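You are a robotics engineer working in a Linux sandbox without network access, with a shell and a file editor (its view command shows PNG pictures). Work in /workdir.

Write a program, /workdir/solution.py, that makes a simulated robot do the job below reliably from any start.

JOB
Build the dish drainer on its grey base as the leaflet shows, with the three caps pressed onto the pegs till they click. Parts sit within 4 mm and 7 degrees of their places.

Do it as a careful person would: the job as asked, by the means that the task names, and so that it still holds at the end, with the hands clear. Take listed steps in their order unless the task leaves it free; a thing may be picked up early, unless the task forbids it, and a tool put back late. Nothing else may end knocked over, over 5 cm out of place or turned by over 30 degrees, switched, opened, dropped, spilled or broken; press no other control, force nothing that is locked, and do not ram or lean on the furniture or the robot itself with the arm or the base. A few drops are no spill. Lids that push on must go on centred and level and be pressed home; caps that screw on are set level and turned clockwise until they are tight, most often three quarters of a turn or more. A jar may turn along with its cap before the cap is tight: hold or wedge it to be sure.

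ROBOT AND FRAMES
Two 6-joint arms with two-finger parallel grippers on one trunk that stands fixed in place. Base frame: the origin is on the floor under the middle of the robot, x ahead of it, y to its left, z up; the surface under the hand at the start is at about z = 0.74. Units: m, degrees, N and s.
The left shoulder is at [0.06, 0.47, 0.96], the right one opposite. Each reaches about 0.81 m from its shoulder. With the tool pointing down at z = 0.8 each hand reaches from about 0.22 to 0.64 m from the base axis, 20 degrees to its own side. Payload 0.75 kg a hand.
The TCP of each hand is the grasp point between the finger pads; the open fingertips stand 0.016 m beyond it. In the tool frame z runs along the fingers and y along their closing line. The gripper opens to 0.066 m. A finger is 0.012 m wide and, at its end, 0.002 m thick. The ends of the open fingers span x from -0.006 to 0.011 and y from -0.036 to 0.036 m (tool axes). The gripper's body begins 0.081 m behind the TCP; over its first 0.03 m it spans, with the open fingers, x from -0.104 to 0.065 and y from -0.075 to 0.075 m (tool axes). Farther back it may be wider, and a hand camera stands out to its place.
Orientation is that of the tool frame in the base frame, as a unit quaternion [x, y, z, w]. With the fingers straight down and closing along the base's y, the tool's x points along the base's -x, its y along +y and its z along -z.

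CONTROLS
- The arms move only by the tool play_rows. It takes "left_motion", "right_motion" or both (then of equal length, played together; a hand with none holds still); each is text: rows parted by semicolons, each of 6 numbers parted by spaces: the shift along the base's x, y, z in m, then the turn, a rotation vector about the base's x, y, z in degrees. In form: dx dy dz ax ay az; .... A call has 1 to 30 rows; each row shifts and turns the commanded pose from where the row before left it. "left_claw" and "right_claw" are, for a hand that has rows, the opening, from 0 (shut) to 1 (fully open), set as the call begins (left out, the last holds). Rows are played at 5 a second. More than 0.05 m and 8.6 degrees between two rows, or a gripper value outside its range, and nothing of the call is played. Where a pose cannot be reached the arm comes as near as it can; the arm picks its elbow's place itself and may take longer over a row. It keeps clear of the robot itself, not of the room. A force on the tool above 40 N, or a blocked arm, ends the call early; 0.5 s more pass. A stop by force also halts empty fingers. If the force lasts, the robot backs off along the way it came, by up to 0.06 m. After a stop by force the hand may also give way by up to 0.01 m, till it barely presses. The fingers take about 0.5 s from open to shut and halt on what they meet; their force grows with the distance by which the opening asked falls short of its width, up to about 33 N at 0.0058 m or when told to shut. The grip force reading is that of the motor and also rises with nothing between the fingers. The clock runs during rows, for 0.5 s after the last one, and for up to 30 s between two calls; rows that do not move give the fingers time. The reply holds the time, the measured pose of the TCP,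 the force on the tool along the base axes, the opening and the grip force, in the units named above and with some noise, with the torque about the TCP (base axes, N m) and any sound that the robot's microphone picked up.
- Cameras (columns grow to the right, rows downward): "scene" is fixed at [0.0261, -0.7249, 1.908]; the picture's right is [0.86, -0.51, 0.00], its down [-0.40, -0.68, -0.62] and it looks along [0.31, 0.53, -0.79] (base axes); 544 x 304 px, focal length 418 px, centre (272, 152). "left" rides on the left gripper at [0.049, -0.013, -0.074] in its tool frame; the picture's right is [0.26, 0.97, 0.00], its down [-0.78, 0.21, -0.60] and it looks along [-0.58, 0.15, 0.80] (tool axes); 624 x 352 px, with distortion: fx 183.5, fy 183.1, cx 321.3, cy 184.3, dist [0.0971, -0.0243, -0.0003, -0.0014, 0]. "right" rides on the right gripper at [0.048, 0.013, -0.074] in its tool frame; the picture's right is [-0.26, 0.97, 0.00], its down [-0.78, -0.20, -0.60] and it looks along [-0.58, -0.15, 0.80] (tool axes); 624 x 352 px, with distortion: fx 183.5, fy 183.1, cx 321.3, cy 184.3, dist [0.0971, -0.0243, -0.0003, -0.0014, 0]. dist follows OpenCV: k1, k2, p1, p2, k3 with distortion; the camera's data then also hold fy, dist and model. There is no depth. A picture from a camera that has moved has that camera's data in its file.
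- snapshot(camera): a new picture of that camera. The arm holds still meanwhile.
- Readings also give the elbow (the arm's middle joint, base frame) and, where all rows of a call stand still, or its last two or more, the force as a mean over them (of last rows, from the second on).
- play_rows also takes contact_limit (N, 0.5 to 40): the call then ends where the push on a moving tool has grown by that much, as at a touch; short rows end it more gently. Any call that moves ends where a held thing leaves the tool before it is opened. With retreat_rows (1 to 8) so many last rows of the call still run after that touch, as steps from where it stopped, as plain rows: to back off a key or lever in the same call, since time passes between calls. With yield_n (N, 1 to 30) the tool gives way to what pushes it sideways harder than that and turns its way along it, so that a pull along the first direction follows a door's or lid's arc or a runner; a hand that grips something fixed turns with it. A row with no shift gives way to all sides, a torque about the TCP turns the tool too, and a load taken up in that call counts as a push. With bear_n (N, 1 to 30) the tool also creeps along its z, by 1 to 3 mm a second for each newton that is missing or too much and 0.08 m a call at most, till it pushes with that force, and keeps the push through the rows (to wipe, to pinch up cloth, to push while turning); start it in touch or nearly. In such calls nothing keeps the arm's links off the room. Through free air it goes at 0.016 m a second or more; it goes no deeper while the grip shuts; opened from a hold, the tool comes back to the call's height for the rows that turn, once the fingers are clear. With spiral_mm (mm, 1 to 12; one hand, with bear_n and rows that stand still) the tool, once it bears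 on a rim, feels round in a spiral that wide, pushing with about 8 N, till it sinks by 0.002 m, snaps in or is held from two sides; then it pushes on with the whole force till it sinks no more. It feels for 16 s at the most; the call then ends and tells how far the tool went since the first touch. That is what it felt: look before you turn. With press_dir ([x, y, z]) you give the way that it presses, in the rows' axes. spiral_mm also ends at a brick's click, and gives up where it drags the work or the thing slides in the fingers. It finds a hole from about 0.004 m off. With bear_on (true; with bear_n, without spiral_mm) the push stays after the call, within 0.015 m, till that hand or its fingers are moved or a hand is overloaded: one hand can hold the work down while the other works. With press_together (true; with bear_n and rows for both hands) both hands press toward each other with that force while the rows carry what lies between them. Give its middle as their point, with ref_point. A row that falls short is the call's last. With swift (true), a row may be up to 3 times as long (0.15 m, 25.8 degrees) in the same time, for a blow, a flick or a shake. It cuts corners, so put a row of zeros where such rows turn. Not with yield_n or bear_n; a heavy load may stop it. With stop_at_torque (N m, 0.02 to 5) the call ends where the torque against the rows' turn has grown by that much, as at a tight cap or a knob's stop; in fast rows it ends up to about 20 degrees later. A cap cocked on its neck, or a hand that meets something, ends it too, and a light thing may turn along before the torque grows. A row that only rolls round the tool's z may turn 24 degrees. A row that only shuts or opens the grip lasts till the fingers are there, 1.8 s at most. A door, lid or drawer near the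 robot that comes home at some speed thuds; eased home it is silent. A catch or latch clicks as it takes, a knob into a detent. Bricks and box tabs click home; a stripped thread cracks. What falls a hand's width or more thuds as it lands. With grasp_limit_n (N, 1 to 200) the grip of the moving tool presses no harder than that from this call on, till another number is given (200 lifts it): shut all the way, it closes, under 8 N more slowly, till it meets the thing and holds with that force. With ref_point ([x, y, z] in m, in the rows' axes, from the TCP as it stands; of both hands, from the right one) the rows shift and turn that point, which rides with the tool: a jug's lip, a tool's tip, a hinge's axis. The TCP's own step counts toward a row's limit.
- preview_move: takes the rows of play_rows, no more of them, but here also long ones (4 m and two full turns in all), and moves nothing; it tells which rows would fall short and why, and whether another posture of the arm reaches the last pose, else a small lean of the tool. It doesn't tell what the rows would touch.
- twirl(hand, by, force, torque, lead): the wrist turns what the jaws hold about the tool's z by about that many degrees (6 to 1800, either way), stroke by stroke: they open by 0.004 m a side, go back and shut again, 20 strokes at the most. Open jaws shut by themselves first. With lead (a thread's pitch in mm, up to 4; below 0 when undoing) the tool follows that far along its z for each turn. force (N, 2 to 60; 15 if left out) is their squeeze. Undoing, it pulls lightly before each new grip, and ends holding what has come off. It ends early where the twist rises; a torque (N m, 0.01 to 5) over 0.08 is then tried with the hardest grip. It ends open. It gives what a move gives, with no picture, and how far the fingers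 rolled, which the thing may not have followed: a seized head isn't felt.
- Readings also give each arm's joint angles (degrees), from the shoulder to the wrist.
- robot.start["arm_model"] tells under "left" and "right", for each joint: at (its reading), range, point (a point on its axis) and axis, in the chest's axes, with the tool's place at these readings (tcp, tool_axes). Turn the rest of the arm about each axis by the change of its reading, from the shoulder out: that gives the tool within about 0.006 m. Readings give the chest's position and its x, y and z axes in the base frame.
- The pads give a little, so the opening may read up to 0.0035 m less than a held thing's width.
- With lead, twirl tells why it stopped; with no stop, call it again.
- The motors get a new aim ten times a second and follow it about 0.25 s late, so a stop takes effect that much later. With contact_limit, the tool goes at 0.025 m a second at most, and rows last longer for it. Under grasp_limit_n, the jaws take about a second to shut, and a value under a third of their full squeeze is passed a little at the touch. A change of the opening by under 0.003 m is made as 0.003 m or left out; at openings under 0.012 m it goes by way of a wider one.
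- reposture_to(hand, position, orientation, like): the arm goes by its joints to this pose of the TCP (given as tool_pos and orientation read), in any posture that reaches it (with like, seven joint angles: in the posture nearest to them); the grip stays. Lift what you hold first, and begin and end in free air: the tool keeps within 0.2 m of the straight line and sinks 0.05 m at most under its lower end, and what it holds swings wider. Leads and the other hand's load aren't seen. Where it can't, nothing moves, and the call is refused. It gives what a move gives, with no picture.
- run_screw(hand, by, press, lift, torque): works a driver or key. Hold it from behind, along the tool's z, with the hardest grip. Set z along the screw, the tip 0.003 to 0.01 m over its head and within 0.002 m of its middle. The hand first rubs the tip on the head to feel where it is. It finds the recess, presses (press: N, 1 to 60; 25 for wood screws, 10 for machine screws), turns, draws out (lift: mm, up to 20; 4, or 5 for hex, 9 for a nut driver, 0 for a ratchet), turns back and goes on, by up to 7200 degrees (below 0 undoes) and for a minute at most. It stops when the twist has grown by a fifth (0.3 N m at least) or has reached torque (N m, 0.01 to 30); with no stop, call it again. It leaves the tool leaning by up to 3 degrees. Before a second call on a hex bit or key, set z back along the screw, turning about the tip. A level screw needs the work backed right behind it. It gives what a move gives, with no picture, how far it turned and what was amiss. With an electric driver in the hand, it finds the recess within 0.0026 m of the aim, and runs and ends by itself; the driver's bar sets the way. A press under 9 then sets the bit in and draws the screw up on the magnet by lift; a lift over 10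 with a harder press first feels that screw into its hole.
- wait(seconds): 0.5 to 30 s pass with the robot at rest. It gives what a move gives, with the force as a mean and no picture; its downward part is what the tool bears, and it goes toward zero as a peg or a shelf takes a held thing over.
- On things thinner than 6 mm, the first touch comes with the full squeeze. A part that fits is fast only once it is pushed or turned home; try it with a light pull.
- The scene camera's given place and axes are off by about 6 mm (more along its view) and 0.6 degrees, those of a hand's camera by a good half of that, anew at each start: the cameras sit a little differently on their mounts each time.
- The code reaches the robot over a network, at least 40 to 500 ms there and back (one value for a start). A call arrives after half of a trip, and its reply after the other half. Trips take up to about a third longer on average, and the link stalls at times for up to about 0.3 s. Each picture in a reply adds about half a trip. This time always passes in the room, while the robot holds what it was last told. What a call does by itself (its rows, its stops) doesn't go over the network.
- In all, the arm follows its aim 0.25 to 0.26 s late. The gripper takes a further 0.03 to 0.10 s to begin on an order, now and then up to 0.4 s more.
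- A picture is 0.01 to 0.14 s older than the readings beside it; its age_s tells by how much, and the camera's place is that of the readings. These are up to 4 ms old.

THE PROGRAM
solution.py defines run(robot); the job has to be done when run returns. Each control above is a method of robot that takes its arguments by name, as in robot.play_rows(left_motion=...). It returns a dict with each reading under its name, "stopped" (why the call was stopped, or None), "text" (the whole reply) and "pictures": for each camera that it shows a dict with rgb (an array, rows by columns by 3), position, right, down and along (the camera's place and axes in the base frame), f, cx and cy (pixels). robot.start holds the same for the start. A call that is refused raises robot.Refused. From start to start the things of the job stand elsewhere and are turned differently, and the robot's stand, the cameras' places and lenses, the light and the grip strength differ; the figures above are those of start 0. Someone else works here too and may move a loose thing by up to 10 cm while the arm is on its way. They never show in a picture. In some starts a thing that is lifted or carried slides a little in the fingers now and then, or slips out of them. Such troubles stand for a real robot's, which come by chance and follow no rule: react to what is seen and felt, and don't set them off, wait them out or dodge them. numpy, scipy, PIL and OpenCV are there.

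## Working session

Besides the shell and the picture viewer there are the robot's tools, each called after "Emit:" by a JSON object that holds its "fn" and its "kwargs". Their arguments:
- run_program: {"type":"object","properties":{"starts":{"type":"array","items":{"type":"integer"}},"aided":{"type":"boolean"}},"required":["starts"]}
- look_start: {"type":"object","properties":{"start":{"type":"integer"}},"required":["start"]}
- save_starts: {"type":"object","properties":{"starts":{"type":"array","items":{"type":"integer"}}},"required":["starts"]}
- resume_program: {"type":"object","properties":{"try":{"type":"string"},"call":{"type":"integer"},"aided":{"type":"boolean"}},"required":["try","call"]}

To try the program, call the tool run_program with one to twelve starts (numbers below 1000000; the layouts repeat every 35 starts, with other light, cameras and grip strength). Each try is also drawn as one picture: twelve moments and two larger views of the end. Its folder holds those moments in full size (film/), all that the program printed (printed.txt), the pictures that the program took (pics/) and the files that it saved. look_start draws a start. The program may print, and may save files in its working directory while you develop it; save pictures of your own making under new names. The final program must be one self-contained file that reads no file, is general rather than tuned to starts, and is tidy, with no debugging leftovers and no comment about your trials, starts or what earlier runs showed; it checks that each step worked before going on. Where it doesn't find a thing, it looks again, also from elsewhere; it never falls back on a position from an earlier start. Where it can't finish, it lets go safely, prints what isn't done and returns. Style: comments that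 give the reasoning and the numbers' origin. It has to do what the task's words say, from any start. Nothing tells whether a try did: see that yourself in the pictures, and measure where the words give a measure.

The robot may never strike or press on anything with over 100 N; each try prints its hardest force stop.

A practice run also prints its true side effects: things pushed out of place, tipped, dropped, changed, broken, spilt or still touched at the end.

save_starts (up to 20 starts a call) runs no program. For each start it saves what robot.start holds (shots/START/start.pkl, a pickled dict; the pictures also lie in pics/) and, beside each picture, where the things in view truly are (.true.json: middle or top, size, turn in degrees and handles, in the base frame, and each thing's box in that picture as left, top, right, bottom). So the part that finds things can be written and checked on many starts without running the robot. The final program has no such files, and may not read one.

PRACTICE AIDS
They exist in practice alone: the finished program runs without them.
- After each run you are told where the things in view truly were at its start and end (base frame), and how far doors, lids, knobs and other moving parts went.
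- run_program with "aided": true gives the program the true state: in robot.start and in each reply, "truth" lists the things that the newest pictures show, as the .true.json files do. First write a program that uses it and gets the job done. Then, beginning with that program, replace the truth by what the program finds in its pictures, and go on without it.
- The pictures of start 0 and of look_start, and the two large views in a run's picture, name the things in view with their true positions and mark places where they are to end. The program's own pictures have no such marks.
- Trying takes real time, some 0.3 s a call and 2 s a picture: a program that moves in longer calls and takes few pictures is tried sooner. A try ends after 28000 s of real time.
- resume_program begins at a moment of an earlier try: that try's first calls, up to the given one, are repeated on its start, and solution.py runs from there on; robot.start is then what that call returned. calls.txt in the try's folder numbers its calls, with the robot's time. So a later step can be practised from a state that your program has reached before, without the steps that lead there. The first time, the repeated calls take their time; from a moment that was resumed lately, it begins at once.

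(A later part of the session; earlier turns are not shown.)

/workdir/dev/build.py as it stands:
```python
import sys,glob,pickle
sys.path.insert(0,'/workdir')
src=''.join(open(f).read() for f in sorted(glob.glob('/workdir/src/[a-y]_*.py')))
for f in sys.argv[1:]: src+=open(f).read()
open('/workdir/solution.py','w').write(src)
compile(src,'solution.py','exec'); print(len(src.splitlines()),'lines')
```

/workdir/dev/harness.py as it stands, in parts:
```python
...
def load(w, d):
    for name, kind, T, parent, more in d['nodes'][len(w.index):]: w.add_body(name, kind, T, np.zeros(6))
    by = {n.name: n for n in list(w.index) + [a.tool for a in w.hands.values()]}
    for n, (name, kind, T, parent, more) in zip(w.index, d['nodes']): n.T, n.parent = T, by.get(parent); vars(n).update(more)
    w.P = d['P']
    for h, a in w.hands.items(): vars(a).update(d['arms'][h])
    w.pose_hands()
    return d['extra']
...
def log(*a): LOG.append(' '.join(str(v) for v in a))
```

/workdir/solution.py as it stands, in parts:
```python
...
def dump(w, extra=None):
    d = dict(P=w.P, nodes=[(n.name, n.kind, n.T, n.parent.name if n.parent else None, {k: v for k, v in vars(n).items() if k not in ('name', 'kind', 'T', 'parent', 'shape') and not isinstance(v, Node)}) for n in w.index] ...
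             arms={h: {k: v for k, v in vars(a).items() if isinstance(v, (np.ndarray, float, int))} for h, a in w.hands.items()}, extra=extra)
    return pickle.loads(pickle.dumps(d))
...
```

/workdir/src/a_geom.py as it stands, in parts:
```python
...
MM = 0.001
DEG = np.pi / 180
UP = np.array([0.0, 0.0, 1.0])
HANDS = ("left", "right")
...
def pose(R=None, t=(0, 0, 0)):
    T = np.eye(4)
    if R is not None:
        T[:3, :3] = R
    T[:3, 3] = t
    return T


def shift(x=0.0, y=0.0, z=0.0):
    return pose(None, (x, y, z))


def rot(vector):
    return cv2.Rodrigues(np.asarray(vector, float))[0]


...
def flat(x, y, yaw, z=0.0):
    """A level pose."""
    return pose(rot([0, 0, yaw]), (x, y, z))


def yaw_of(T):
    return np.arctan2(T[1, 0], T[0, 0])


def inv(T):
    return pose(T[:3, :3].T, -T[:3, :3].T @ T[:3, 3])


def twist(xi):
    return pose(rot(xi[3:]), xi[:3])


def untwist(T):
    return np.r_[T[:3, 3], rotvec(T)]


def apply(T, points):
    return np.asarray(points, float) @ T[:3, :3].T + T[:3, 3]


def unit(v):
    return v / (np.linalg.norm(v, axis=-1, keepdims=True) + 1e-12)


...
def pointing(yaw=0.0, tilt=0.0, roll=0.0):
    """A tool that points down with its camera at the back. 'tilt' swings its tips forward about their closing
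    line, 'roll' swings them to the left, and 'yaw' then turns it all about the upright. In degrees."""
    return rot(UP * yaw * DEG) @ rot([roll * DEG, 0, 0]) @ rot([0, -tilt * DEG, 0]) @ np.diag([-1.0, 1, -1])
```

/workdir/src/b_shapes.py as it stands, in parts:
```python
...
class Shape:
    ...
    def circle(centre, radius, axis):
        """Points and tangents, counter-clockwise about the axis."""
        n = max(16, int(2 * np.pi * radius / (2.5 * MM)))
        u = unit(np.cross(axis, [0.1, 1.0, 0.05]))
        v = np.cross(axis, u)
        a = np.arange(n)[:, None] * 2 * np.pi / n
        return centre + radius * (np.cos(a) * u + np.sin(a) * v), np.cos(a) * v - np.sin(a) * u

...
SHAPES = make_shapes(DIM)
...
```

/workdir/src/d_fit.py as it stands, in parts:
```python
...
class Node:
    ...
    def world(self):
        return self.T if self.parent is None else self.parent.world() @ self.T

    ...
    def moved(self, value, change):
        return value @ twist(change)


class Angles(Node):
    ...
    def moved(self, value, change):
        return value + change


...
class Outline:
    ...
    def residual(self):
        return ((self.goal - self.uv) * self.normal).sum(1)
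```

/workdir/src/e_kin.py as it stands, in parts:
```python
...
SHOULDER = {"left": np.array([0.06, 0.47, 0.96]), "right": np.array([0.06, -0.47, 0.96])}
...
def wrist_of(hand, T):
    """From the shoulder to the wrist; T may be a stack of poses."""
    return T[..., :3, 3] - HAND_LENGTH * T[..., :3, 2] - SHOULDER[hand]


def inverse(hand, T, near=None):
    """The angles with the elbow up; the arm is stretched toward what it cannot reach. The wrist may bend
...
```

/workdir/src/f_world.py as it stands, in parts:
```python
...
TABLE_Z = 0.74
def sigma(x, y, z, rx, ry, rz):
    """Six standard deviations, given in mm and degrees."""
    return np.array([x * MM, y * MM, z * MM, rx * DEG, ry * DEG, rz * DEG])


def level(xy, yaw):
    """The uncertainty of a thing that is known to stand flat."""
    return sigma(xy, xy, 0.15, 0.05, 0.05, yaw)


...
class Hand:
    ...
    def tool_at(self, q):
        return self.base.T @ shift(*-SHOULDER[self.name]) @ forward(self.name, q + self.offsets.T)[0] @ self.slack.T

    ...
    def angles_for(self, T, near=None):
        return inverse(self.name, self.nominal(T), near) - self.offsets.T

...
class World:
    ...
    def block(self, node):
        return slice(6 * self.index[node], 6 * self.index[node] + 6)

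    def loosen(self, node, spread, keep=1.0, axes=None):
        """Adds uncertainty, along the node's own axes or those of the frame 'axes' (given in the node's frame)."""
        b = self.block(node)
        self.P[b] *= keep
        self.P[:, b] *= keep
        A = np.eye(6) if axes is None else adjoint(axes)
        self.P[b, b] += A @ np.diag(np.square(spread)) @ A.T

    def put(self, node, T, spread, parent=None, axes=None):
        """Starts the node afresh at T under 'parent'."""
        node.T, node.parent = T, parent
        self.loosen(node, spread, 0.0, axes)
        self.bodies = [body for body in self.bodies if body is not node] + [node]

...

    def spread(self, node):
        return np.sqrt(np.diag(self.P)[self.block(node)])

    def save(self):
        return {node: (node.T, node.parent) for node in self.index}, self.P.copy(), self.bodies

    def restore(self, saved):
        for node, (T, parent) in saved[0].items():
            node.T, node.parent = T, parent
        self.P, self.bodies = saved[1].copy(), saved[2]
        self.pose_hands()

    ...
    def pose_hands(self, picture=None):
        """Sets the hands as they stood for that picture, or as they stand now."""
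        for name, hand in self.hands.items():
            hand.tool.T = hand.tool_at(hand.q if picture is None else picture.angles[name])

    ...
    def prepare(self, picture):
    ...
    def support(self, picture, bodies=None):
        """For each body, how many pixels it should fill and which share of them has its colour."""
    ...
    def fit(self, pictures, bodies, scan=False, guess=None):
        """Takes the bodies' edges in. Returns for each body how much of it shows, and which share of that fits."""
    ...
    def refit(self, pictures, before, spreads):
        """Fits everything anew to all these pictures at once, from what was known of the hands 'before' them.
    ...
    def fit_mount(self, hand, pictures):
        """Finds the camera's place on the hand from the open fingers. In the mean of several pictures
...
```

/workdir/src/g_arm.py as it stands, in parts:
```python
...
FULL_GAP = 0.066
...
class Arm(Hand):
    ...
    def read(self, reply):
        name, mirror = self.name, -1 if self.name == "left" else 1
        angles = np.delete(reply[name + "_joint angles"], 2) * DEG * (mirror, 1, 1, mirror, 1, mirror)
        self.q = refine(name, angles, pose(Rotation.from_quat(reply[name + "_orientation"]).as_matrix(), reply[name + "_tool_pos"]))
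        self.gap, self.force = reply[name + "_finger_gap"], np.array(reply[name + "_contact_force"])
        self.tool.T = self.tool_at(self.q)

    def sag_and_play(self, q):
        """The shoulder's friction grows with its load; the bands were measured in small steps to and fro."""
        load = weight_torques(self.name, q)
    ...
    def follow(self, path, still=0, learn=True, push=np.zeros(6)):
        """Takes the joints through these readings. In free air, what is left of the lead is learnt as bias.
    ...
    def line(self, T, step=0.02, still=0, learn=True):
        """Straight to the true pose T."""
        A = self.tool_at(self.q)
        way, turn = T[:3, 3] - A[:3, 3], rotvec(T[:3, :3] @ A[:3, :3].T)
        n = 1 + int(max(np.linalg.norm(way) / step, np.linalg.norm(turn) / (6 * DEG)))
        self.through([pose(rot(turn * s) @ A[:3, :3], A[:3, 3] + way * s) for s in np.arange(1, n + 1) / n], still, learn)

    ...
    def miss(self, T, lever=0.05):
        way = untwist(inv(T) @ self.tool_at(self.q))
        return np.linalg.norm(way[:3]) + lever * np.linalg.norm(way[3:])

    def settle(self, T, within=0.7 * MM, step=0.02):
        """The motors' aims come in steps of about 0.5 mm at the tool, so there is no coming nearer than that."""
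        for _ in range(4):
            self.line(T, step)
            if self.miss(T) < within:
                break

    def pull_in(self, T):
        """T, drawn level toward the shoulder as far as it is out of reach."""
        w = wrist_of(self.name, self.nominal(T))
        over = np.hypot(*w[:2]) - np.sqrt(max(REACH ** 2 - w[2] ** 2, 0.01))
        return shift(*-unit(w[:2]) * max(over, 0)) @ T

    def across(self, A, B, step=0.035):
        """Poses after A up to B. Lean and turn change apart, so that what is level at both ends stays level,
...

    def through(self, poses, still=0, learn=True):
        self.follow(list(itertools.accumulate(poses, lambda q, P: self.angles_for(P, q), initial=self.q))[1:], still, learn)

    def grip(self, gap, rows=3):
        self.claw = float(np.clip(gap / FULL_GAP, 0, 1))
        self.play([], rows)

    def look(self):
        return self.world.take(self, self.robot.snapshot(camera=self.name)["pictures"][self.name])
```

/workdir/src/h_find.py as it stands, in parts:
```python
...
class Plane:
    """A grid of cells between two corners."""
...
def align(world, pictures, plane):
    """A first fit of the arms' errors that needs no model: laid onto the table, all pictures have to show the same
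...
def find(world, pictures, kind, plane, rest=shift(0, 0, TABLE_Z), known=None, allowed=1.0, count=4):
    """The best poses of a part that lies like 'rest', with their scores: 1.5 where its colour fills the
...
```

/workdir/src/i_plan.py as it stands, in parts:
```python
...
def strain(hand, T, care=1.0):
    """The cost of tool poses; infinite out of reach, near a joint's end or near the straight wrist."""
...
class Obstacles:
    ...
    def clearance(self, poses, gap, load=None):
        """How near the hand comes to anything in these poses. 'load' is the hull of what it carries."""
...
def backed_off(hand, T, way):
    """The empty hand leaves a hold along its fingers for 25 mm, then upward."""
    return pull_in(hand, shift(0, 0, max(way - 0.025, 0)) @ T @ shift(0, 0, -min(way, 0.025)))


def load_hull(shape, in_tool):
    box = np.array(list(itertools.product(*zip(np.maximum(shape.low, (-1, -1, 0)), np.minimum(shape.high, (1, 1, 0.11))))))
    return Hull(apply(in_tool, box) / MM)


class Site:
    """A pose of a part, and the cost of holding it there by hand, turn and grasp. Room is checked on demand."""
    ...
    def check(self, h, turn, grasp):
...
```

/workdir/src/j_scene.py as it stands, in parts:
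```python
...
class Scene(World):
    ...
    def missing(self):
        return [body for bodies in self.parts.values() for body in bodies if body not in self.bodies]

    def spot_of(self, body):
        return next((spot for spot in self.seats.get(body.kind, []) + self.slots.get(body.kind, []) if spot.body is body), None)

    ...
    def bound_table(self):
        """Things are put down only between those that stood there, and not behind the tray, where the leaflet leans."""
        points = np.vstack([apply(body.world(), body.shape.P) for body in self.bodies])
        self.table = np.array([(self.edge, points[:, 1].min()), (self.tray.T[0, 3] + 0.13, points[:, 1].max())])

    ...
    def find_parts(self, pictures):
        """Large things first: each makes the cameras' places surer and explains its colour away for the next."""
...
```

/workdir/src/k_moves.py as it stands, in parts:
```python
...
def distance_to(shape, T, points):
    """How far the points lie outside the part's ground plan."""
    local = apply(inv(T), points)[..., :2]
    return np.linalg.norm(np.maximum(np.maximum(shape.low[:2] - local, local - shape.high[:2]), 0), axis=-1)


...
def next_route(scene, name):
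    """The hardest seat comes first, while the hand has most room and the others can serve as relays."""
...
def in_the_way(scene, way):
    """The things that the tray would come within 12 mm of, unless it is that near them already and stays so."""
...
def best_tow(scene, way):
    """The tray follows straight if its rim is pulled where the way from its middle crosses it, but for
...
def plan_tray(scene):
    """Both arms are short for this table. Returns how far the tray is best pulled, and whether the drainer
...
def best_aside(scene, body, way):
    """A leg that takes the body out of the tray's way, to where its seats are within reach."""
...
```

```bash
cd /workdir && cat > src/m_job.py <<'EOF'


# ----------------------------------------------------------------------------
# The job
# ----------------------------------------------------------------------------
class Trouble(Exception):
    """A step did not work; the job goes on from what is known now."""


class Job:
    def __init__(self, robot):
        self.scene = Scene()
        self.arms = self.scene.hands = {name: Arm(self.scene, name, robot) for name in HANDS}
        self.load = dict.fromkeys(self.arms.values())

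    # ---- getting about ----
    def travel(self, arm, T, margin=0.022):
        """Up, across at the lowest height that clears everything, and down."""
        for other in self.arms.values():
            if other is not arm:
                self.park(other)
        self.fly(arm, T, margin)

    def fly(self, arm, T, margin=0.022):
        A, body = arm.tool_at(arm.q), self.load[arm]
        obstacles = self.scene.obstacles(body)
        hull = None if body is None else load_hull(body.shape, body.T)
        gap = arm.claw * FULL_GAP if body is None else arm.gap
        for z in np.arange(min(A[2, 3], T[2, 3]), 1.09, 0.015):
            top = [arm.pull_in(shift(0, 0, max(z - P[2, 3], 0)) @ P) for P in (A, T)]
            path = arm.across(*top)
            if obstacles.clearance(top[:1] + path, gap, hull) > margin:
                break
        if z > A[2, 3] + 0.002:
            arm.climb(A, z)
        arm.through(path)
        if z > T[2, 3] + 0.002:
            arm.climb(T, T[2, 3], z)

    def park(self, arm):
        T = pose(pointing(), SHOULDER[arm.name] * (1, 1.1, 1) + (0.2, 0, 0.07))
        if arm.miss(T) > 0.05:
            self.fly(arm, T, 0.04)

    def view(self, arm, target, yaw, distance=0.36):
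        """Takes a picture with the target 8 degrees ahead of the fingers' line, the middle of what they leave free."""
        target = np.array([target[0], target[1], TABLE_Z])
        outward = unit((target - SHOULDER[arm.name]) * (1, 1, 0))
        for lean in sorted(range(-24, 41, 4), key=lambda lean: abs(lean - 1)):
            R = rot(np.cross(outward, UP) * lean * DEG) @ pointing(yaw)
            T = pose(R, target - R @ (arm.camera.T[:3, 3] + distance * unit(np.array([-0.15, 0, 1]))))
            if np.isfinite(strain(arm.name, T)):
                break
        else:
            T = arm.pull_in(pose(rot(np.cross(outward, UP) * 25 * DEG) @ pointing(yaw), target - 0.12 * outward + 0.27 * UP))
        self.travel(arm, T, 0.04)
        return arm.look()

    # ---- seeing ----
    def survey(self):
        """Sideways views each cover a strip across the table, forward ones a strip along it."""
        scene, pictures, middle = self.scene, [], np.array([0.47, 0.05])
        for arm in self.arms.values():
            self.park(arm)
        for arm, side in zip(self.arms.values(), (1, -1)):
            own = []
            for ahead, aside, yaw in ((0, 0, -80), (0, 0.05, -25), (-0.15, 0.14, -10), (0, 0.29, -80), (0, 0.52, -70), (0.03, 0.38, 0)):
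                own.append(self.view(arm, middle + (ahead, side * aside), side * yaw))
                if len(pictures + own) == 1:
                    score, T = find(scene, own, "tray", AREA, count=1)[0]
                    middle = T[:2, 3] if score > 0.6 else middle
            share = scene.fit_mount(arm, own)
            log("mount %.2f" % share)  #dev
            pictures += own
        for picture in pictures:
            scene.pose_hands(picture)
            scene.prepare(picture)
        before = scene.save()
        align(scene, pictures, Plane((0.15, -0.7), (0.8, 0.8), 0.007))
        scene.find_parts(pictures)
        scene.refit(pictures, before, scene.prior)
        if scene.missing():
            raise Trouble("not found: " + ", ".join(body.kind for body in scene.missing()))
        scene.bound_table()

    def see(self, arm, *needed):
        """Takes a picture and fits what is near. The needed bodies have to be where they are thought."""
        scene, picture = self.scene, arm.look()
        eye = arm.camera.place()
        near = [body for body in scene.bodies if np.linalg.norm(body.place() - eye) < 0.3 + 0.7 * body.shape.high.max()]
        saved = scene.save()
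        fits = scene.fit([picture], near, scan=True)
        colours = scene.support(picture)
        odd = [body for body in near if fits[body][0] > 6 and fits[body][1] < 0.3 or colours[body][0] > 150 and colours[body][1] < 0.5]
        note_view(self, arm, picture, saved, fits, colours, odd, needed)  #dev
        if odd:
            scene.restore(saved)
            near = [body for body in near if body not in odd]
            if near:
                scene.fit([picture], near, scan=True)
        return picture

    # ---- handling ----
    def opening(self, arm, body, hold):
        """As wide as the neighbours allow, up to 12 mm a side."""
        obstacles, width = self.scene.obstacles(body), KINDS[body.kind].width
        poses = [backed_off(arm.name, hold, way) for way in (0, 0.012, 0.025, 0.05)]
        gaps = np.minimum(width + np.array([0.024, 0.018, 0.013, 0.008]), FULL_GAP)
        return max(gaps, key=lambda gap: min(obstacles.clearance(poses, gap), (gap - width) / 2))

    def approach(self, arm, body, G):
        for way in (0.06, 0.022, 0.0):
            T = backed_off(arm.name, body.world() @ G, way)
            if way > 0.05:
                self.travel(arm, T)
            else:
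                arm.settle(T, 1.5 * MM)
            self.see(arm, body)
        if arm.miss(body.world() @ G) > 1.0 * MM:
            arm.settle(body.world() @ G, 1.0 * MM)

    def pick(self, arm, body, G):
        scene, kind = self.scene, KINDS[body.kind]
        log("PICK", arm.name, body.kind, body.place().round(3), describe(arm, body.world() @ G))  #dev
        arm.claw = self.opening(arm, body, body.world() @ G) / FULL_GAP
        self.approach(arm, body, G)
        arm.grip(0)
        log("  shut", arm.gap, (untwist(inv(arm.tool.T) @ body.world() @ G) * U).round(1))  #dev
        if not kind.width - 0.0055 < arm.gap < kind.width + 0.002:
            raise Trouble("the %s is not between the fingers" % body.kind)
        # The pads centre the part and square it up, but for a hoop's roll about its sleeve.
        off = untwist(inv(arm.tool.T) @ body.world() @ G) * (1, 0, 1, body.kind == "hoop", 1, 0)
        spot, T = scene.spot_of(body), twist(off) @ inv(G)
        if spot is not None:
            spot.body = None
        scene.put(body, T, sigma(0.7, 0.3, 0.7, 1.0 if body.kind in ("hoop", "cap") else 0.4, 1.5, 0.4), arm.tool, inv(T))
        self.load[arm] = body
        self.disturb(arm)
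        A = arm.tool.T
        arm.through([shift(0, 0, up) @ A for up in np.linspace(0.004, 0.028, 7)])
        self.see(arm, body)

    def disturb(self, arm):
        """Whatever stands near the fingers may have been nudged."""
        for body in self.scene.bodies:
            if body.parent is None and distance_to(body.shape, body.T, arm.tool.place()) < 0.03:
                self.scene.loosen(body, sigma(0.4, 0.4, 0, 0, 0, 0.15))

    def slacken(self, body, measure=1.0):
        """A held part may have turned or slid between the pads."""
        roll = 1.0 if body.kind in ("hoop", "cap") else 0.2
        self.scene.loosen(body, sigma(0.5, 0.15, 0.5, roll, 1.5, 0.2) * measure, axes=inv(body.T))

    def place(self, arm, body, spot):
        scene, kind = self.scene, spot.kind
        turn = self.best_turn(arm, body, spot)

        def aim(height):
            return shift(0, 0, height) @ spot.goal() @ turn @ inv(body.T)

        def error():
            """The part's origin from its goal, in the base frame."""
            return body.place() - spot.goal()[:3, 3]

        log("PLACE", arm.name, body.kind, spot.goal()[:3, 3].round(3), describe(arm, aim(0)))  #dev
        self.travel(arm, arm.pull_in(aim(spot.entry + 0.035)))
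        for attempt in range(12):
            self.slacken(body, 0.5 if attempt == 0 else 1.0)
            self.see(arm, body)
            arm.line(arm.pull_in(aim(spot.entry + 0.014)))
            self.see(arm, body)
            if not spot.entry:
                break
            for height in (0.008, 0.004):
                arm.line(aim(spot.entry + height))
            e0 = error()  #dev
            inside = False
            for depth in (0.004, 0.010):
                arm.line(aim(max(spot.entry - depth, -0.001)), 0.002, learn=False)
                log("  plunge", (e0 / MM).round(1), (error() / MM).round(1), "F", arm.force, "sd", relative_spread(scene, arm, body, spot))  #dev
                inside = error()[2] < spot.entry - 0.55 * depth
                if not inside:
                    break
            if inside:
                break
            arm.line(shift(0, 0, spot.entry + 0.008 - error()[2]) @ arm.tool.T, 0.004, learn=False)
            arm.line(arm.pull_in(aim(spot.entry + 0.03)))
        else:
            raise Trouble("the %s does not go in" % body.kind)
        if body.kind == "cap" and spot.entry:
            self.press(arm, aim, error)
        else:
            for over in (0.001, 0.003, 0.005):
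                arm.line(aim(-over), 0.003, learn=False)
                log("  down", (error() / MM).round(1), "F", arm.force)  #dev
                if error()[2] < 0.8 * MM:
                    break
        self.release(arm, body, spot, turn)

    def best_turn(self, arm, body, spot):
        """The part may lie otherwise in the fingers than was planned."""
        site = Site(spot.kind, spot.goal(), self.scene.obstacles(body), spot.kind.care, grasps=inv(body.T)[None])
        h = HANDS.index(arm.name)
        rough = site.cost[h, :, 0].copy()
        while not site.check(h, site.cost[h, :, 0].argmin(), 0):
            pass
        if np.isinf(site.cost[h].min()):
            log("  no turn is possible", rough.min())  #dev
            holds = site.holds[:, 0]
            return spot.kind.turns[np.argmin(np.where(np.isfinite(rough), rough, 1000 + np.linalg.norm(wrist_of(arm.name, holds), axis=1)))]
        return spot.kind.turns[site.cost[h, :, 0].argmin()]

    def press(self, arm, aim, error):
        """A push bends the soft arm outward unless each joint is given its share of it beforehand."""
        off = np.zeros(3)
        for force in range(4, 37, 3):
            off[:2] -= 0.4 * error()[:2]
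            T = shift(*off) @ aim(error()[2] - 1.5 * MM)
            arm.follow([arm.angles_for(T, arm.q)], 1, False, np.array([0, 0, -force, 0, 0, 0]))
            log("  press", force, (error() / MM).round(1), "F", arm.force, arm.heard)  #dev
            if "snap" in arm.heard:
                break
        arm.line(shift(0, 0, 0.001) @ arm.tool.T, learn=False)

    def release(self, arm, body, spot, turn):
        scene = self.scene
        arm.line(arm.tool.T, learn=False)
        hold = arm.tool.T
        arm.grip(self.opening(arm, body, hold))
        self.load[arm] = None
        goal = spot.goal()
        parent = spot.parent
        scene.put(body, goal if parent is None else inv(parent.world()) @ goal, sigma(1.2, 1.2, 1.5, 1, 1, 1), parent)
        self.disturb(arm)
        arm.through([backed_off(arm.name, hold, way) for way in (0.006, 0.014, 0.025, 0.04)])
        self.see(arm, body)
        off = untwist(inv(spot.goal()) @ body.world())
        log("  END", (off * U).round(1))  #dev
        spot.body = body
        settled = body.T @ twist(-off * (0, 0, 1, body.kind not in HOLDER_SLOTS, body.kind != "peg", 0))
        if body.kind != "cap" or parent is None:
            scene.put(body, settled, IN_HOLE.get(body.kind, level(0.7, 0.3)), parent)

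    def carry(self, body, legs):
        for hand, G, spot in legs:
            arm = self.arms[hand]
            self.pick(arm, body, G)
            self.place(arm, body, spot)

    def tow(self, way):
        scene, tray = self.scene, self.scene.tray
        _, hand, G = best_tow(scene, way)
        arm = self.arms[hand]
        log("TOW", hand, way.round(3), describe(arm, tray.T @ G))  #dev
        arm.claw = 0.018 / FULL_GAP
        self.approach(arm, tray, G)
        arm.grip(0)
        if not 0.001 < arm.gap < 0.006:
            raise Trouble("the tray's rim is not between the fingers")
        A = arm.tool.T
        for _ in range(2):
            arm.line(shift(*way) @ A, 0.008, learn=False)
        scene.put(tray, shift(*(arm.tool.T - A)[:2, 3]) @ tray.T, level(3, 3), axes=flat(*G[:2, 3], 0))
        hold = arm.tool.T
        arm.grip(0.018)
        arm.through([backed_off(hand, hold, up) for up in (0.01, 0.025, 0.05, 0.08)])
        self.see(arm, tray)
        log("  tray at", tray.T[:2, 3].round(3), yaw_of(tray.T) / DEG)  #dev

    def set_tray(self):
        scene = self.scene
        way, turn = plan_tray(scene)
        if turn:
            scene.turn_round(scene.tray)
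        if way.any():
            for body in in_the_way(scene, way):
                self.carry(body, [best_aside(scene, body, way)])
            self.tow(way)

    def build(self):
        for name, seats in self.scene.seats.items():
            while any(seat.body is None for seat in seats):
                checkpoint(self, name)  #dev
                body, legs = next_route(self.scene, name)
                if not legs:
                    raise Trouble("no way to the seat of a " + name)
                self.carry(body, legs)

    def run(self):
        self.survey()
        checkpoint(self, "survey")  #dev
        self.set_tray()
        self.build()
        for arm in self.arms.values():
            self.park(arm)
EOF
python3 - <<'EOF'
p='/workdir/src/g_arm.py'; s=open(p).read()
s=s.replace('''    def through(self, poses''','''    def climb(self, T, z, start=None):
        """Straight up or down over T to the height z, in steps that begin and end short."""
        start = T[2, 3] if start is None else start
        s = np.linspace(0, 1, 3 + int(abs(z - start) / 0.03))[1:]
        self.through([self.pull_in(shift(0, 0, start - T[2, 3] + (z - start) * k) @ T) for k in s * s * (3 - 2 * s)])

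    def through(self, poses''')
s=s.replace('''        self.tool.T = self.tool_at(self.q)

    def sag_and''','''        self.tool.T = self.tool_at(self.q)
        self.heard = " ".join(line for line in reply.get("text", "").splitlines() if line.startswith("heard"))

    def sag_and''')
open(p,'w').write(s)
p='/workdir/src/f_world.py'; s=open(p).read()
s=s.replace('''    def spread(self, node):''','''    def turn_round(self, node):
        """Takes the other end of a symmetric thing for its front."""
        b, signs = self.block(node), np.array([-1, -1, 1, -1, -1, 1])
        node.T = node.T @ flat(0, 0, np.pi)
        self.P[b] *= signs[:, None]
        self.P[:, b] *= signs

    def spread(self, node):''')
open(p,'w').write(s)
EOF
grep -h -o "heard[^\\]*" runs/025_start4/printed.txt | head -2; head -5 runs/025_start4/calls.txt; tail -5 runs/025_start4/calls.txt | cut -c1-250; python3 - <<'EOF'
import pickle
l=pickle.load(open('/workdir/runs/025_start4/log.pkl','rb'))
print([x[3]['text'] for x in l if 'snap' in x[3]['text']][0]); print(l[3][3].keys())
EOF
```

```text
heard: snap']
1 2.2 s play_rows
2 4.9 s play_rows
3 7.1 s play_rows
4 7.3 s snapshot
5 11.3 s play_rows
491 576.7 s snapshot
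492 577.9 s play_rows
493 579.3 s play_rows
494 580.4 s play_rows
495 580.5 s snapshot
t: 572.2
left_tool_pos: [0.2768, 0.396, 1.028]
left_orientation: [0.144, 0.989, -0.039, -0.008]
left_contact_force: [-0.3, 0.1, -0.5]
left_torque: [0.04, -0.05, -0.03]
left_finger_gap: 0.0346
left_grasp_force: 0.0
left_joint angles: [14.8, -24.2, 0.0, 120.1, 4.6, 84.5, -2.3]
left_elbow: [-0.0059, 0.4879, 1.2579]
right_tool_pos: [0.4841, 0.0136, 0.8844]
right_orientation: [-0.403, 0.896, 0.091, 0.164]
right_contact_force: [-6.4, -6.5, 14.6]
right_torque: [0.08, -0.07, -0.08]
right_finger_gap: 0.0169
right_grasp_force: 28.2
right_joint angles: [48.2, 51.4, 0.0, 44.4, 2.1, 62.8, -1.0]
right_elbow: [0.241, -0.268, 1.101]
right joints allow a turn about the tool's z of: [170.0, -170.0]
chest position: [-0.0001, 0.0, 0.9602]
chest axes: [[1.0, 0.0, 0.0003], [0.0, 1.0, 0.0], [-0.0003, 0.0, 1.0]]
heard: snap
dict_keys(['stopped', 'text', 't', 'left_tool_pos', 'left_orientation', 'left_contact_force', 'left_torque', 'left_finger_gap', 'left_grasp_force', 'left_joint angles', 'left_elbow', 'right_tool_pos', 'right_orientation', 'right_contact_force', 'right_torque', 'right_finger_gap', 'right_grasp_force', 'right_joint angles', 'right_elbow', "right joints allow a turn about the tool's z of", 'chest position', 'chest axes', 'truth'])
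```

```bash
cd /workdir && cat > dev/harness.py <<'EOF'


# ---- development harness ----
import pickle, os, time, io, traceback
np.set_printoptions(suppress=True, linewidth=200, precision=3)
U = np.r_[[1000] * 3, [1 / DEG] * 3]
LOG, DEV = [], dict(robot=None, files=False)
def log(*a):
    r = DEV['robot']; LOG.append(('%d ' % r.n if r else '') + ' '.join(' '.join(str(v).split()) if isinstance(v, np.ndarray) else str(v) for v in a).replace('[ ', '[').replace(' ]', ']'))
    if DEV['files']: open('log.txt', 'a').write(LOG[-1] + '\n')
class Rec:
    def __init__(s, robot, n=0):
        s.r, s.start, s.Refused, s.n, s.log, s.truth, s.last = robot, robot.start, robot.Refused, n, [], [], {}
    def __getattr__(s, name):
        def call(**kw):
            r = getattr(s.r, name)(**kw); s.n += 1; s.last = r
            if r.get('truth') and name == 'snapshot': s.truth = r['truth']
            s.log.append((s.n, name, kw, {k: v for k, v in r.items() if k != 'pictures'}))
            more = [l for l in r['text'].split('\n') if not l.startswith(('left_', 'right_', 'chest', 't:')) and 'joints allow' not in l]
            if more and name != 'snapshot': log('  !!', ' | '.join(more)[:300])
            return r
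        return call
def shared():
    d = {k: v for k, v in globals().items() if isinstance(v, type) and v.__module__ == Job.__module__}
    d.update({'S' + k: v for k, v in SHAPES.items()}); d.update({'K' + k: v for k, v in KINDS.items()}); d['robot'] = DEV['robot']
    return d
def dumps(job):
    ids = {id(v): k for k, v in shared().items()}; f = io.BytesIO(); p = pickle.Pickler(f); p.persistent_id = lambda o: ids.get(id(o))
    job.scene.outlines = []; p.dump(job); return f.getvalue()
def loads(b):
    u = pickle.Unpickler(io.BytesIO(b)); u.persistent_load = shared().__getitem__; return u.load()
def checkpoint(job, name):
    if DEV['files']:
        open('ck%04d.pkl' % DEV['robot'].n, 'wb').write(dumps(job)); pickle.dump(DEV['robot'].log, open('log.pkl', 'wb'))
    log('CK', name, 't', DEV['robot'].last.get('t'))
def describe(arm, T):
    q = inverse(arm.name, T) / DEG
    return 'reach %.3f lean %.0f q456 %.0f %.0f %.0f' % (np.linalg.norm(wrist_of(arm.name, T)), np.arccos(-T[2, 2]) / DEG, *q[3:])
def relative_spread(w, arm, body, spot):
    pts = [(-.038, 0, 0), (.038, 0, 0)] if body.kind == 'hoop' else [(0, 0, 0)]
    def f(): w.pose_hands(); return (apply(body.world(), pts) - apply(spot.goal(), pts))[:, :2].ravel()
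    saved, f0 = w.save(), f(); nodes = [body, arm.slack, arm.offsets, arm.base, w.tray] + [s.body for s in spot.supports if s.body]; J = np.zeros((len(f0), len(w.P)))
    for n in nodes:
        for i in range(6):
            T = n.T; n.T = n.moved(T, np.eye(6)[i] * 1e-5); J[:, w.block(n).start + i] = (f() - f0) * 1e5; n.T = T
    w.pose_hands(); return (np.sqrt(np.diag(J @ w.P @ J.T)) * 1000).round(1)
def DRAW(o, k=2):
    im = cv2.resize(o.picture.rgb.astype(np.uint8)[..., ::-1], None, fx=k, fy=k, interpolation=cv2.INTER_CUBIC)
    for uv, e, st in zip(o.uv, o.residual(), o.strength):
        cv2.circle(im, tuple(np.rint(((uv + .5) * k - .5) * 16).astype(int)), 10, (255, 0, 255) if st < .15 else (0, 255, 0) if abs(e) < .9 else (0, 0, 255), -1, cv2.LINE_AA, 4)
    return im
def note_view(job, arm, picture, saved, fits, colours, odd, needed):
    w = job.scene
    if DEV['files']: cv2.imwrite('v%04d.jpg' % DEV['robot'].n, DRAW(w.outlines[0]) if w.outlines else picture.rgb[..., ::-1], [1, 85])
    after, T1 = w.save(), arm.camera.world(); w.restore(saved); T0 = arm.camera.world(); w.restore(after)
    log('   see', (untwist(inv(T0) @ T1) * U).round(1)[:3], *['%s %s %d/%.2f c%.2f' % (b.kind, ' '.join(str((untwist(inv(saved[0][b][0]) @ b.T) * U).round(1)).split()), *fits.get(b, (0, 0)), colours.get(b, (0, 0))[1]) for b in needed],
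        *['ODD %s %d/%.2f c%d/%.2f' % (b.kind, *fits[b], *colours[b]) for b in odd])
TKIND = {'drainer base': 'tray', 'notched bearer': 'bearer', 'plate hoop': 'hoop', 'glass peg': 'peg', 'cutlery cup': 'cup', 'peg cap': 'cap', 'hoop holder': 'holder'}
def judge(truth):
    B = [(k, flat(*t['centre'][:2], (t['yaw'] + (90 if k in ('bearer', 'hoop') else 0)) * DEG, t['foot_top_z'][0])) for t in truth for k in [TKIND.get(t['name'], t['name'])]]
    tray = [T for k, T in B if k == 'tray']
    if not tray: return 'no truth'
    res = []
    for turn in (0, np.pi):
        out = []
        for k, T in B:
            if k in KINDS:
                e = min(((untwist(inv(tray[0] @ flat(0, 0, turn) @ S) @ T)[:3] * 1000) for S in dict(STEPS)[k]), key=np.linalg.norm); out.append((k, np.linalg.norm(e)))
        res.append(out)
    out = min(res, key=lambda o: sum(min(e, 20) for _, e in o))
    return 'JUDGE %s ' % ('ok' if max(e for _, e in out) < 3.5 else 'BAD') + ' '.join('%s%s%.1f' % (k[0], k[-1], e) for k, e in out)
def dev_run(robot):
    t = time.process_time(); DEV['files'] = True
    r = DEV['robot'] = Rec(robot); resume = robot.start.get('t', 0) > 0
    try:
        if resume:
            f = open('/workdir/dev/resume.txt').read().strip(); r.n = int(f[-8:-4]); job = loads(open('/workdir/runs/' + f, 'rb').read()); job.resume()
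        else: Job(r).run()
    except Exception:
        log(traceback.format_exc()); print(traceback.format_exc()[-300:])
    pickle.dump(r.log, open('log.pkl', 'wb')); r.snapshot(camera='scene')
    log(judge(r.truth), 'calls', r.n, 't', r.last['t'], 'cpu %.0f' % (time.process_time() - t)); print(LOG[-1])
EOF
cat > dev/main.py <<'EOF'
def run(robot): dev_run(robot)
EOF
cat >> src/m_job.py <<'EOF'

    def resume(self):  #dev
        if not self.scene.seats["bearer"][0].body and not getattr(self, "towed", 0): self.set_tray()  #dev
        self.build()  #dev
        for arm in self.arms.values(): self.park(arm)  #dev
EOF
sed -i 's/^        way, turn = plan_tray(scene)$/        self.towed = 1  #dev\n        way, turn = plan_tray(scene)/' src/m_job.py
python3 dev/build.py dev/harness.py dev/main.py
```

```text
2120 lines
```

Emit:
{"fn": "run_program", "kwargs": {"starts": [3,8,22], "aided": true}}

```text
start 3: the program crashed; ended at 387 s after 333 calls; force stops 0; side effects: drainer hoop4 is still touched; picture: runs/030_start3/film.png
truly, at the start (base frame, m): drainer base middle [0.364, -0.019, 0.75], turned -93.0 degrees; notched bearer middle [0.438, 0.351, 0.753], turned -95.0 degrees; notched bearer middle [0.533, 0.445, 0.753], turned 59.0 degrees; hoop rail middle [0.43, 0.192, 0.754], turned -5.0 degrees; hoop rail middle [0.425, 0.245, 0.754], turned 0.0 degrees; peg rail middle [0.393, 0.299, 0.761], turned 1.0 degrees; plate hoop middle [0.552, -0.245, 0.794], turned -90.0 degrees; plate hoop middle [0.552, -0.289, 0.794], turned -90.0 degrees; plate hoop middle [0.552, -0.333, 0.794], turned -90.0 degrees; plate hoop middle [0.552, -0.377, 0.794], turned -90.0 degrees; plate hoop middle [0.552, -0.421, 0.794], turned -90.0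 degrees; glass peg middle [0.459, -0.268, 0.8], turned -90.0 degrees; glass peg middle [0.459, -0.334, 0.8], turned -90.0 degrees; glass peg middle [0.459, -0.4, 0.8], turned -90.0 degrees; cutlery cup middle [0.485, -0.543, 0.785], turned 71.0 degrees; peg cap middle [0.383, -0.276, 0.749], turned 4.0 degrees
truly, at the end (base frame, m): drainer base middle [0.365, -0.02, 0.75], turned -94.0 degrees; notched bearer middle [0.373, 0.1, 0.759], turned -94.0 degrees; notched bearer middle [0.358, -0.14, 0.759], turned 86.0 degrees; hoop rail middle [0.366, -0.02, 0.771], turned -94.0 degrees; hoop rail middle [0.29, -0.016, 0.771], turned -94.0 degrees; peg rail middle [0.441, -0.025, 0.778], turned -93.0 degrees; plate hoop middle [0.552, -0.245, 0.794], turned -90.0 degrees; plate hoop middle [0.552, -0.289, 0.794], turned -90.0 degrees; plate hoop middle [0.552, -0.333, 0.794], turned -90.0 degrees; plate hoop middle [0.552, -0.377, 0.794], turned -90.0 degrees; plate hoop middle [0.333, 0.072, 0.864], turned -93.0 degrees; glass peg middle [0.459, -0.268, 0.8], turned -90.0 degrees; glass peg middle [0.459, -0.334, 0.8], turned -90.0 degrees; glass peg middle [0.459, -0.4, 0.8], turned -90.0 degrees; cutlery cup middle [0.485, -0.543, 0.785], turned 71.0 degrees; peg cap middle [0.383, -0.276, 0.749], turned 4.0 degrees
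   self.carry(body, legs)
    ~~~~~~~~~~^^^^^^^^^^^^
  File "solution.py", line 1984, in carry
    self.place(arm, body, spot)
    ~~~~~~~~~~^^^^^^^^^^^^^^^^^
  File "solution.py", line 1925, in place
    raise Trouble("the %s does not go in" % body.kind)
<run_path>.Trouble: the hoop does not go in

Traceback (most recent call last):
  File "solution.py", line 2120, in run
    def run(robot): dev_run(robot)
                    ~~~~~~~^^^^^^^
  File "solution.py", line 2119, in dev_run
    log(judge(r.truth), 'calls', r.n, 't', r.last['t'], 'cpu %.0f' % (time.process_time() - t)); print(LOG[-1])
                                           ~~~~~~^^^^^
KeyError: 't'

start 8: the program crashed; ended at 79 s after 38 calls; force stops 0; side effects: none; picture: runs/030_start8/film.png
truly, at the start (base frame, m): drainer base middle [0.45, 0.106, 0.75], turned 176.0 degrees; notched bearer middle [0.392, 0.455, 0.753], turned 99.0 degrees; notched bearer middle [0.523, 0.589, 0.753], turned -73.0 degrees; hoop rail middle [0.469, 0.292, 0.754], turned 0.0 degrees; hoop rail middle [0.41, 0.338, 0.754], turned -2.0 degrees; peg rail middle [0.415, 0.389, 0.761], turned 1.0 degrees; plate hoop middle [0.51, -0.147, 0.794], turned -90.0 degrees; plate hoop middle [0.51, -0.191, 0.794], turned -90.0 degrees; plate hoop middle [0.51, -0.235, 0.794], turned -90.0 degrees; plate hoop middle [0.51, -0.279, 0.794], turned -90.0 degrees; plate hoop middle [0.51, -0.323, 0.794], turned -90.0 degrees; glass peg middle [0.417, -0.169, 0.8], turned -90.0 degrees; glass peg middle [0.417, -0.235, 0.8], turned -90.0 degrees; glass peg middle [0.417, -0.301, 0.8], turned -90.0 degrees; cutlery cup middle [0.294, -0.136, 0.785], turned -22.0 degrees; peg cap middle [0.337, -0.361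, 0.749], turned -44.0 degrees
truly, at the end (base frame, m): drainer base middle [0.45, 0.106, 0.75], turned 176.0 degrees; notched bearer middle [0.392, 0.455, 0.753], turned 99.0 degrees; notched bearer middle [0.523, 0.589, 0.753], turned -73.0 degrees; hoop rail middle [0.469, 0.292, 0.754], turned 0.0 degrees; hoop rail middle [0.41, 0.338, 0.754], turned -2.0 degrees; peg rail middle [0.415, 0.389, 0.761], turned 1.0 degrees; plate hoop middle [0.51, -0.147, 0.794], turned -90.0 degrees; plate hoop middle [0.51, -0.191, 0.794], turned -90.0 degrees; plate hoop middle [0.51, -0.235, 0.794], turned -90.0 degrees; plate hoop middle [0.51, -0.279, 0.794], turned -90.0 degrees; plate hoop middle [0.51, -0.323, 0.794], turned -90.0 degrees; glass peg middle [0.417, -0.169, 0.8], turned -90.0 degrees; glass peg middle [0.417, -0.235, 0.8], turned -90.0 degrees; glass peg middle [0.417, -0.301, 0.8], turned -90.0 degrees; cutlery cup middle [0.294, -0.136, 0.785], turned -22.0 degrees; peg cap middle [0.337, -0.361, 0.749], turned -44.0 degrees
115, in dev_run
    else: Job(r).run()
          ~~~~~~~~~~^^
  File "solution.py", line 2027, in run
    self.survey()
    ~~~~~~~~~~~^^
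  File "solution.py", line 1819, in survey
    raise Trouble("not found: " + ", ".join(body.kind for body in scene.missing()))
<run_path>.Trouble: not found: cup

Traceback (most recent call last):
  File "solution.py", line 2120, in run
    def run(robot): dev_run(robot)
                    ~~~~~~~^^^^^^^
  File "solution.py", line 2119, in dev_run
    log(judge(r.truth), 'calls', r.n, 't', r.last['t'], 'cpu %.0f' % (time.process_time() - t)); print(LOG[-1])
                                           ~~~~~~^^^^^
KeyError: 't'

start 22: the program crashed; ended at 252 s after 184 calls; force stops 0; side effects: drainer bearer1 is still touched; picture: runs/030_start22/film.png
truly, at the start (base frame, m): drainer base middle [0.412, -0.081, 0.75], turned -89.0 degrees; notched bearer middle [0.482, 0.33, 0.753], turned -85.0 degrees; notched bearer middle [0.326, 0.381, 0.753], turned -92.0 degrees; hoop rail middle [0.425, 0.141, 0.754], turned 1.0 degrees; hoop rail middle [0.407, 0.233, 0.754], turned -166.0 degrees; peg rail middle [0.443, 0.442, 0.761], turned 175.0 degrees; plate hoop middle [0.564, -0.326, 0.794], turned -95.0 degrees; plate hoop middle [0.56, -0.37, 0.794], turned -95.0 degrees; plate hoop middle [0.556, -0.413, 0.794], turned -95.0 degrees; plate hoop middle [0.552, -0.457, 0.794], turned -95.0 degrees; plate hoop middle [0.548, -0.501, 0.794], turned -95.0 degrees; glass peg middle [0.469, -0.339, 0.8], turned -95.0 degrees; glass peg middle [0.463, -0.405, 0.8], turned -95.0 degrees; glass peg middle [0.457, -0.471, 0.8], turned -95.0 degrees; cutlery cup middle [0.37, -0.374, 0.785], turned -41.0 degrees; peg cap middle [0.354, -0.446, 0.749], turned -142.0 degrees
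truly, at the end (base frame, m): drainer base middle [0.36, -0.057, 0.75], turned -89.0 degrees; notched bearer middle [0.363, -0.177, 0.759], turned 91.0 degrees; notched bearer middle [0.358, 0.063, 0.759], turned 91.0 degrees; hoop rail middle [0.425, 0.141, 0.754], turned 1.0 degrees; hoop rail middle [0.407, 0.233, 0.754], turned -166.0 degrees; peg rail middle [0.443, 0.442, 0.761], turned 175.0 degrees; plate hoop middle [0.564, -0.326, 0.794], turned -95.0 degrees; plate hoop middle [0.56, -0.37, 0.794], turned -95.0 degrees; plate hoop middle [0.556, -0.413, 0.794], turned -95.0 degrees; plate hoop middle [0.552, -0.457, 0.794], turned -95.0 degrees; plate hoop middle [0.548, -0.501, 0.794], turned -95.0 degrees; glass peg middle [0.457, -0.471, 0.8], turned -95.0 degrees; cutlery cup middle [0.37, -0.374, 0.785], turned -41.0 degrees; peg cap middle [0.354, -0.446, 0.749], turned -142.0 degrees; peg cap middle [0.277, -0.308, 0.749], turned -171.0 degrees; peg cap middle [0.384, -0.285, 0.749], turned 174.0 degrees
ine 1034, in follow
    self.play(commands, still)
    ~~~~~~~~~^^^^^^^^^^^^^^^^^
  File "solution.py", line 1021, in play
    raise Stopped(reply["stopped"] or "out of reach")
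<run_path>.Stopped: stopped in row 1 (left hand): the held thing left the tool; the commanded pose is now the measured one

Traceback (most recent call last):
  File "solution.py", line 2120, in run
    def run(robot): dev_run(robot)
                    ~~~~~~~^^^^^^^
  File "solution.py", line 2119, in dev_run
    log(judge(r.truth), 'calls', r.n, 't', r.last['t'], 'cpu %.0f' % (time.process_time() - t)); print(LOG[-1])
                                           ~~~~~~^^^^^
KeyError: 't'
```

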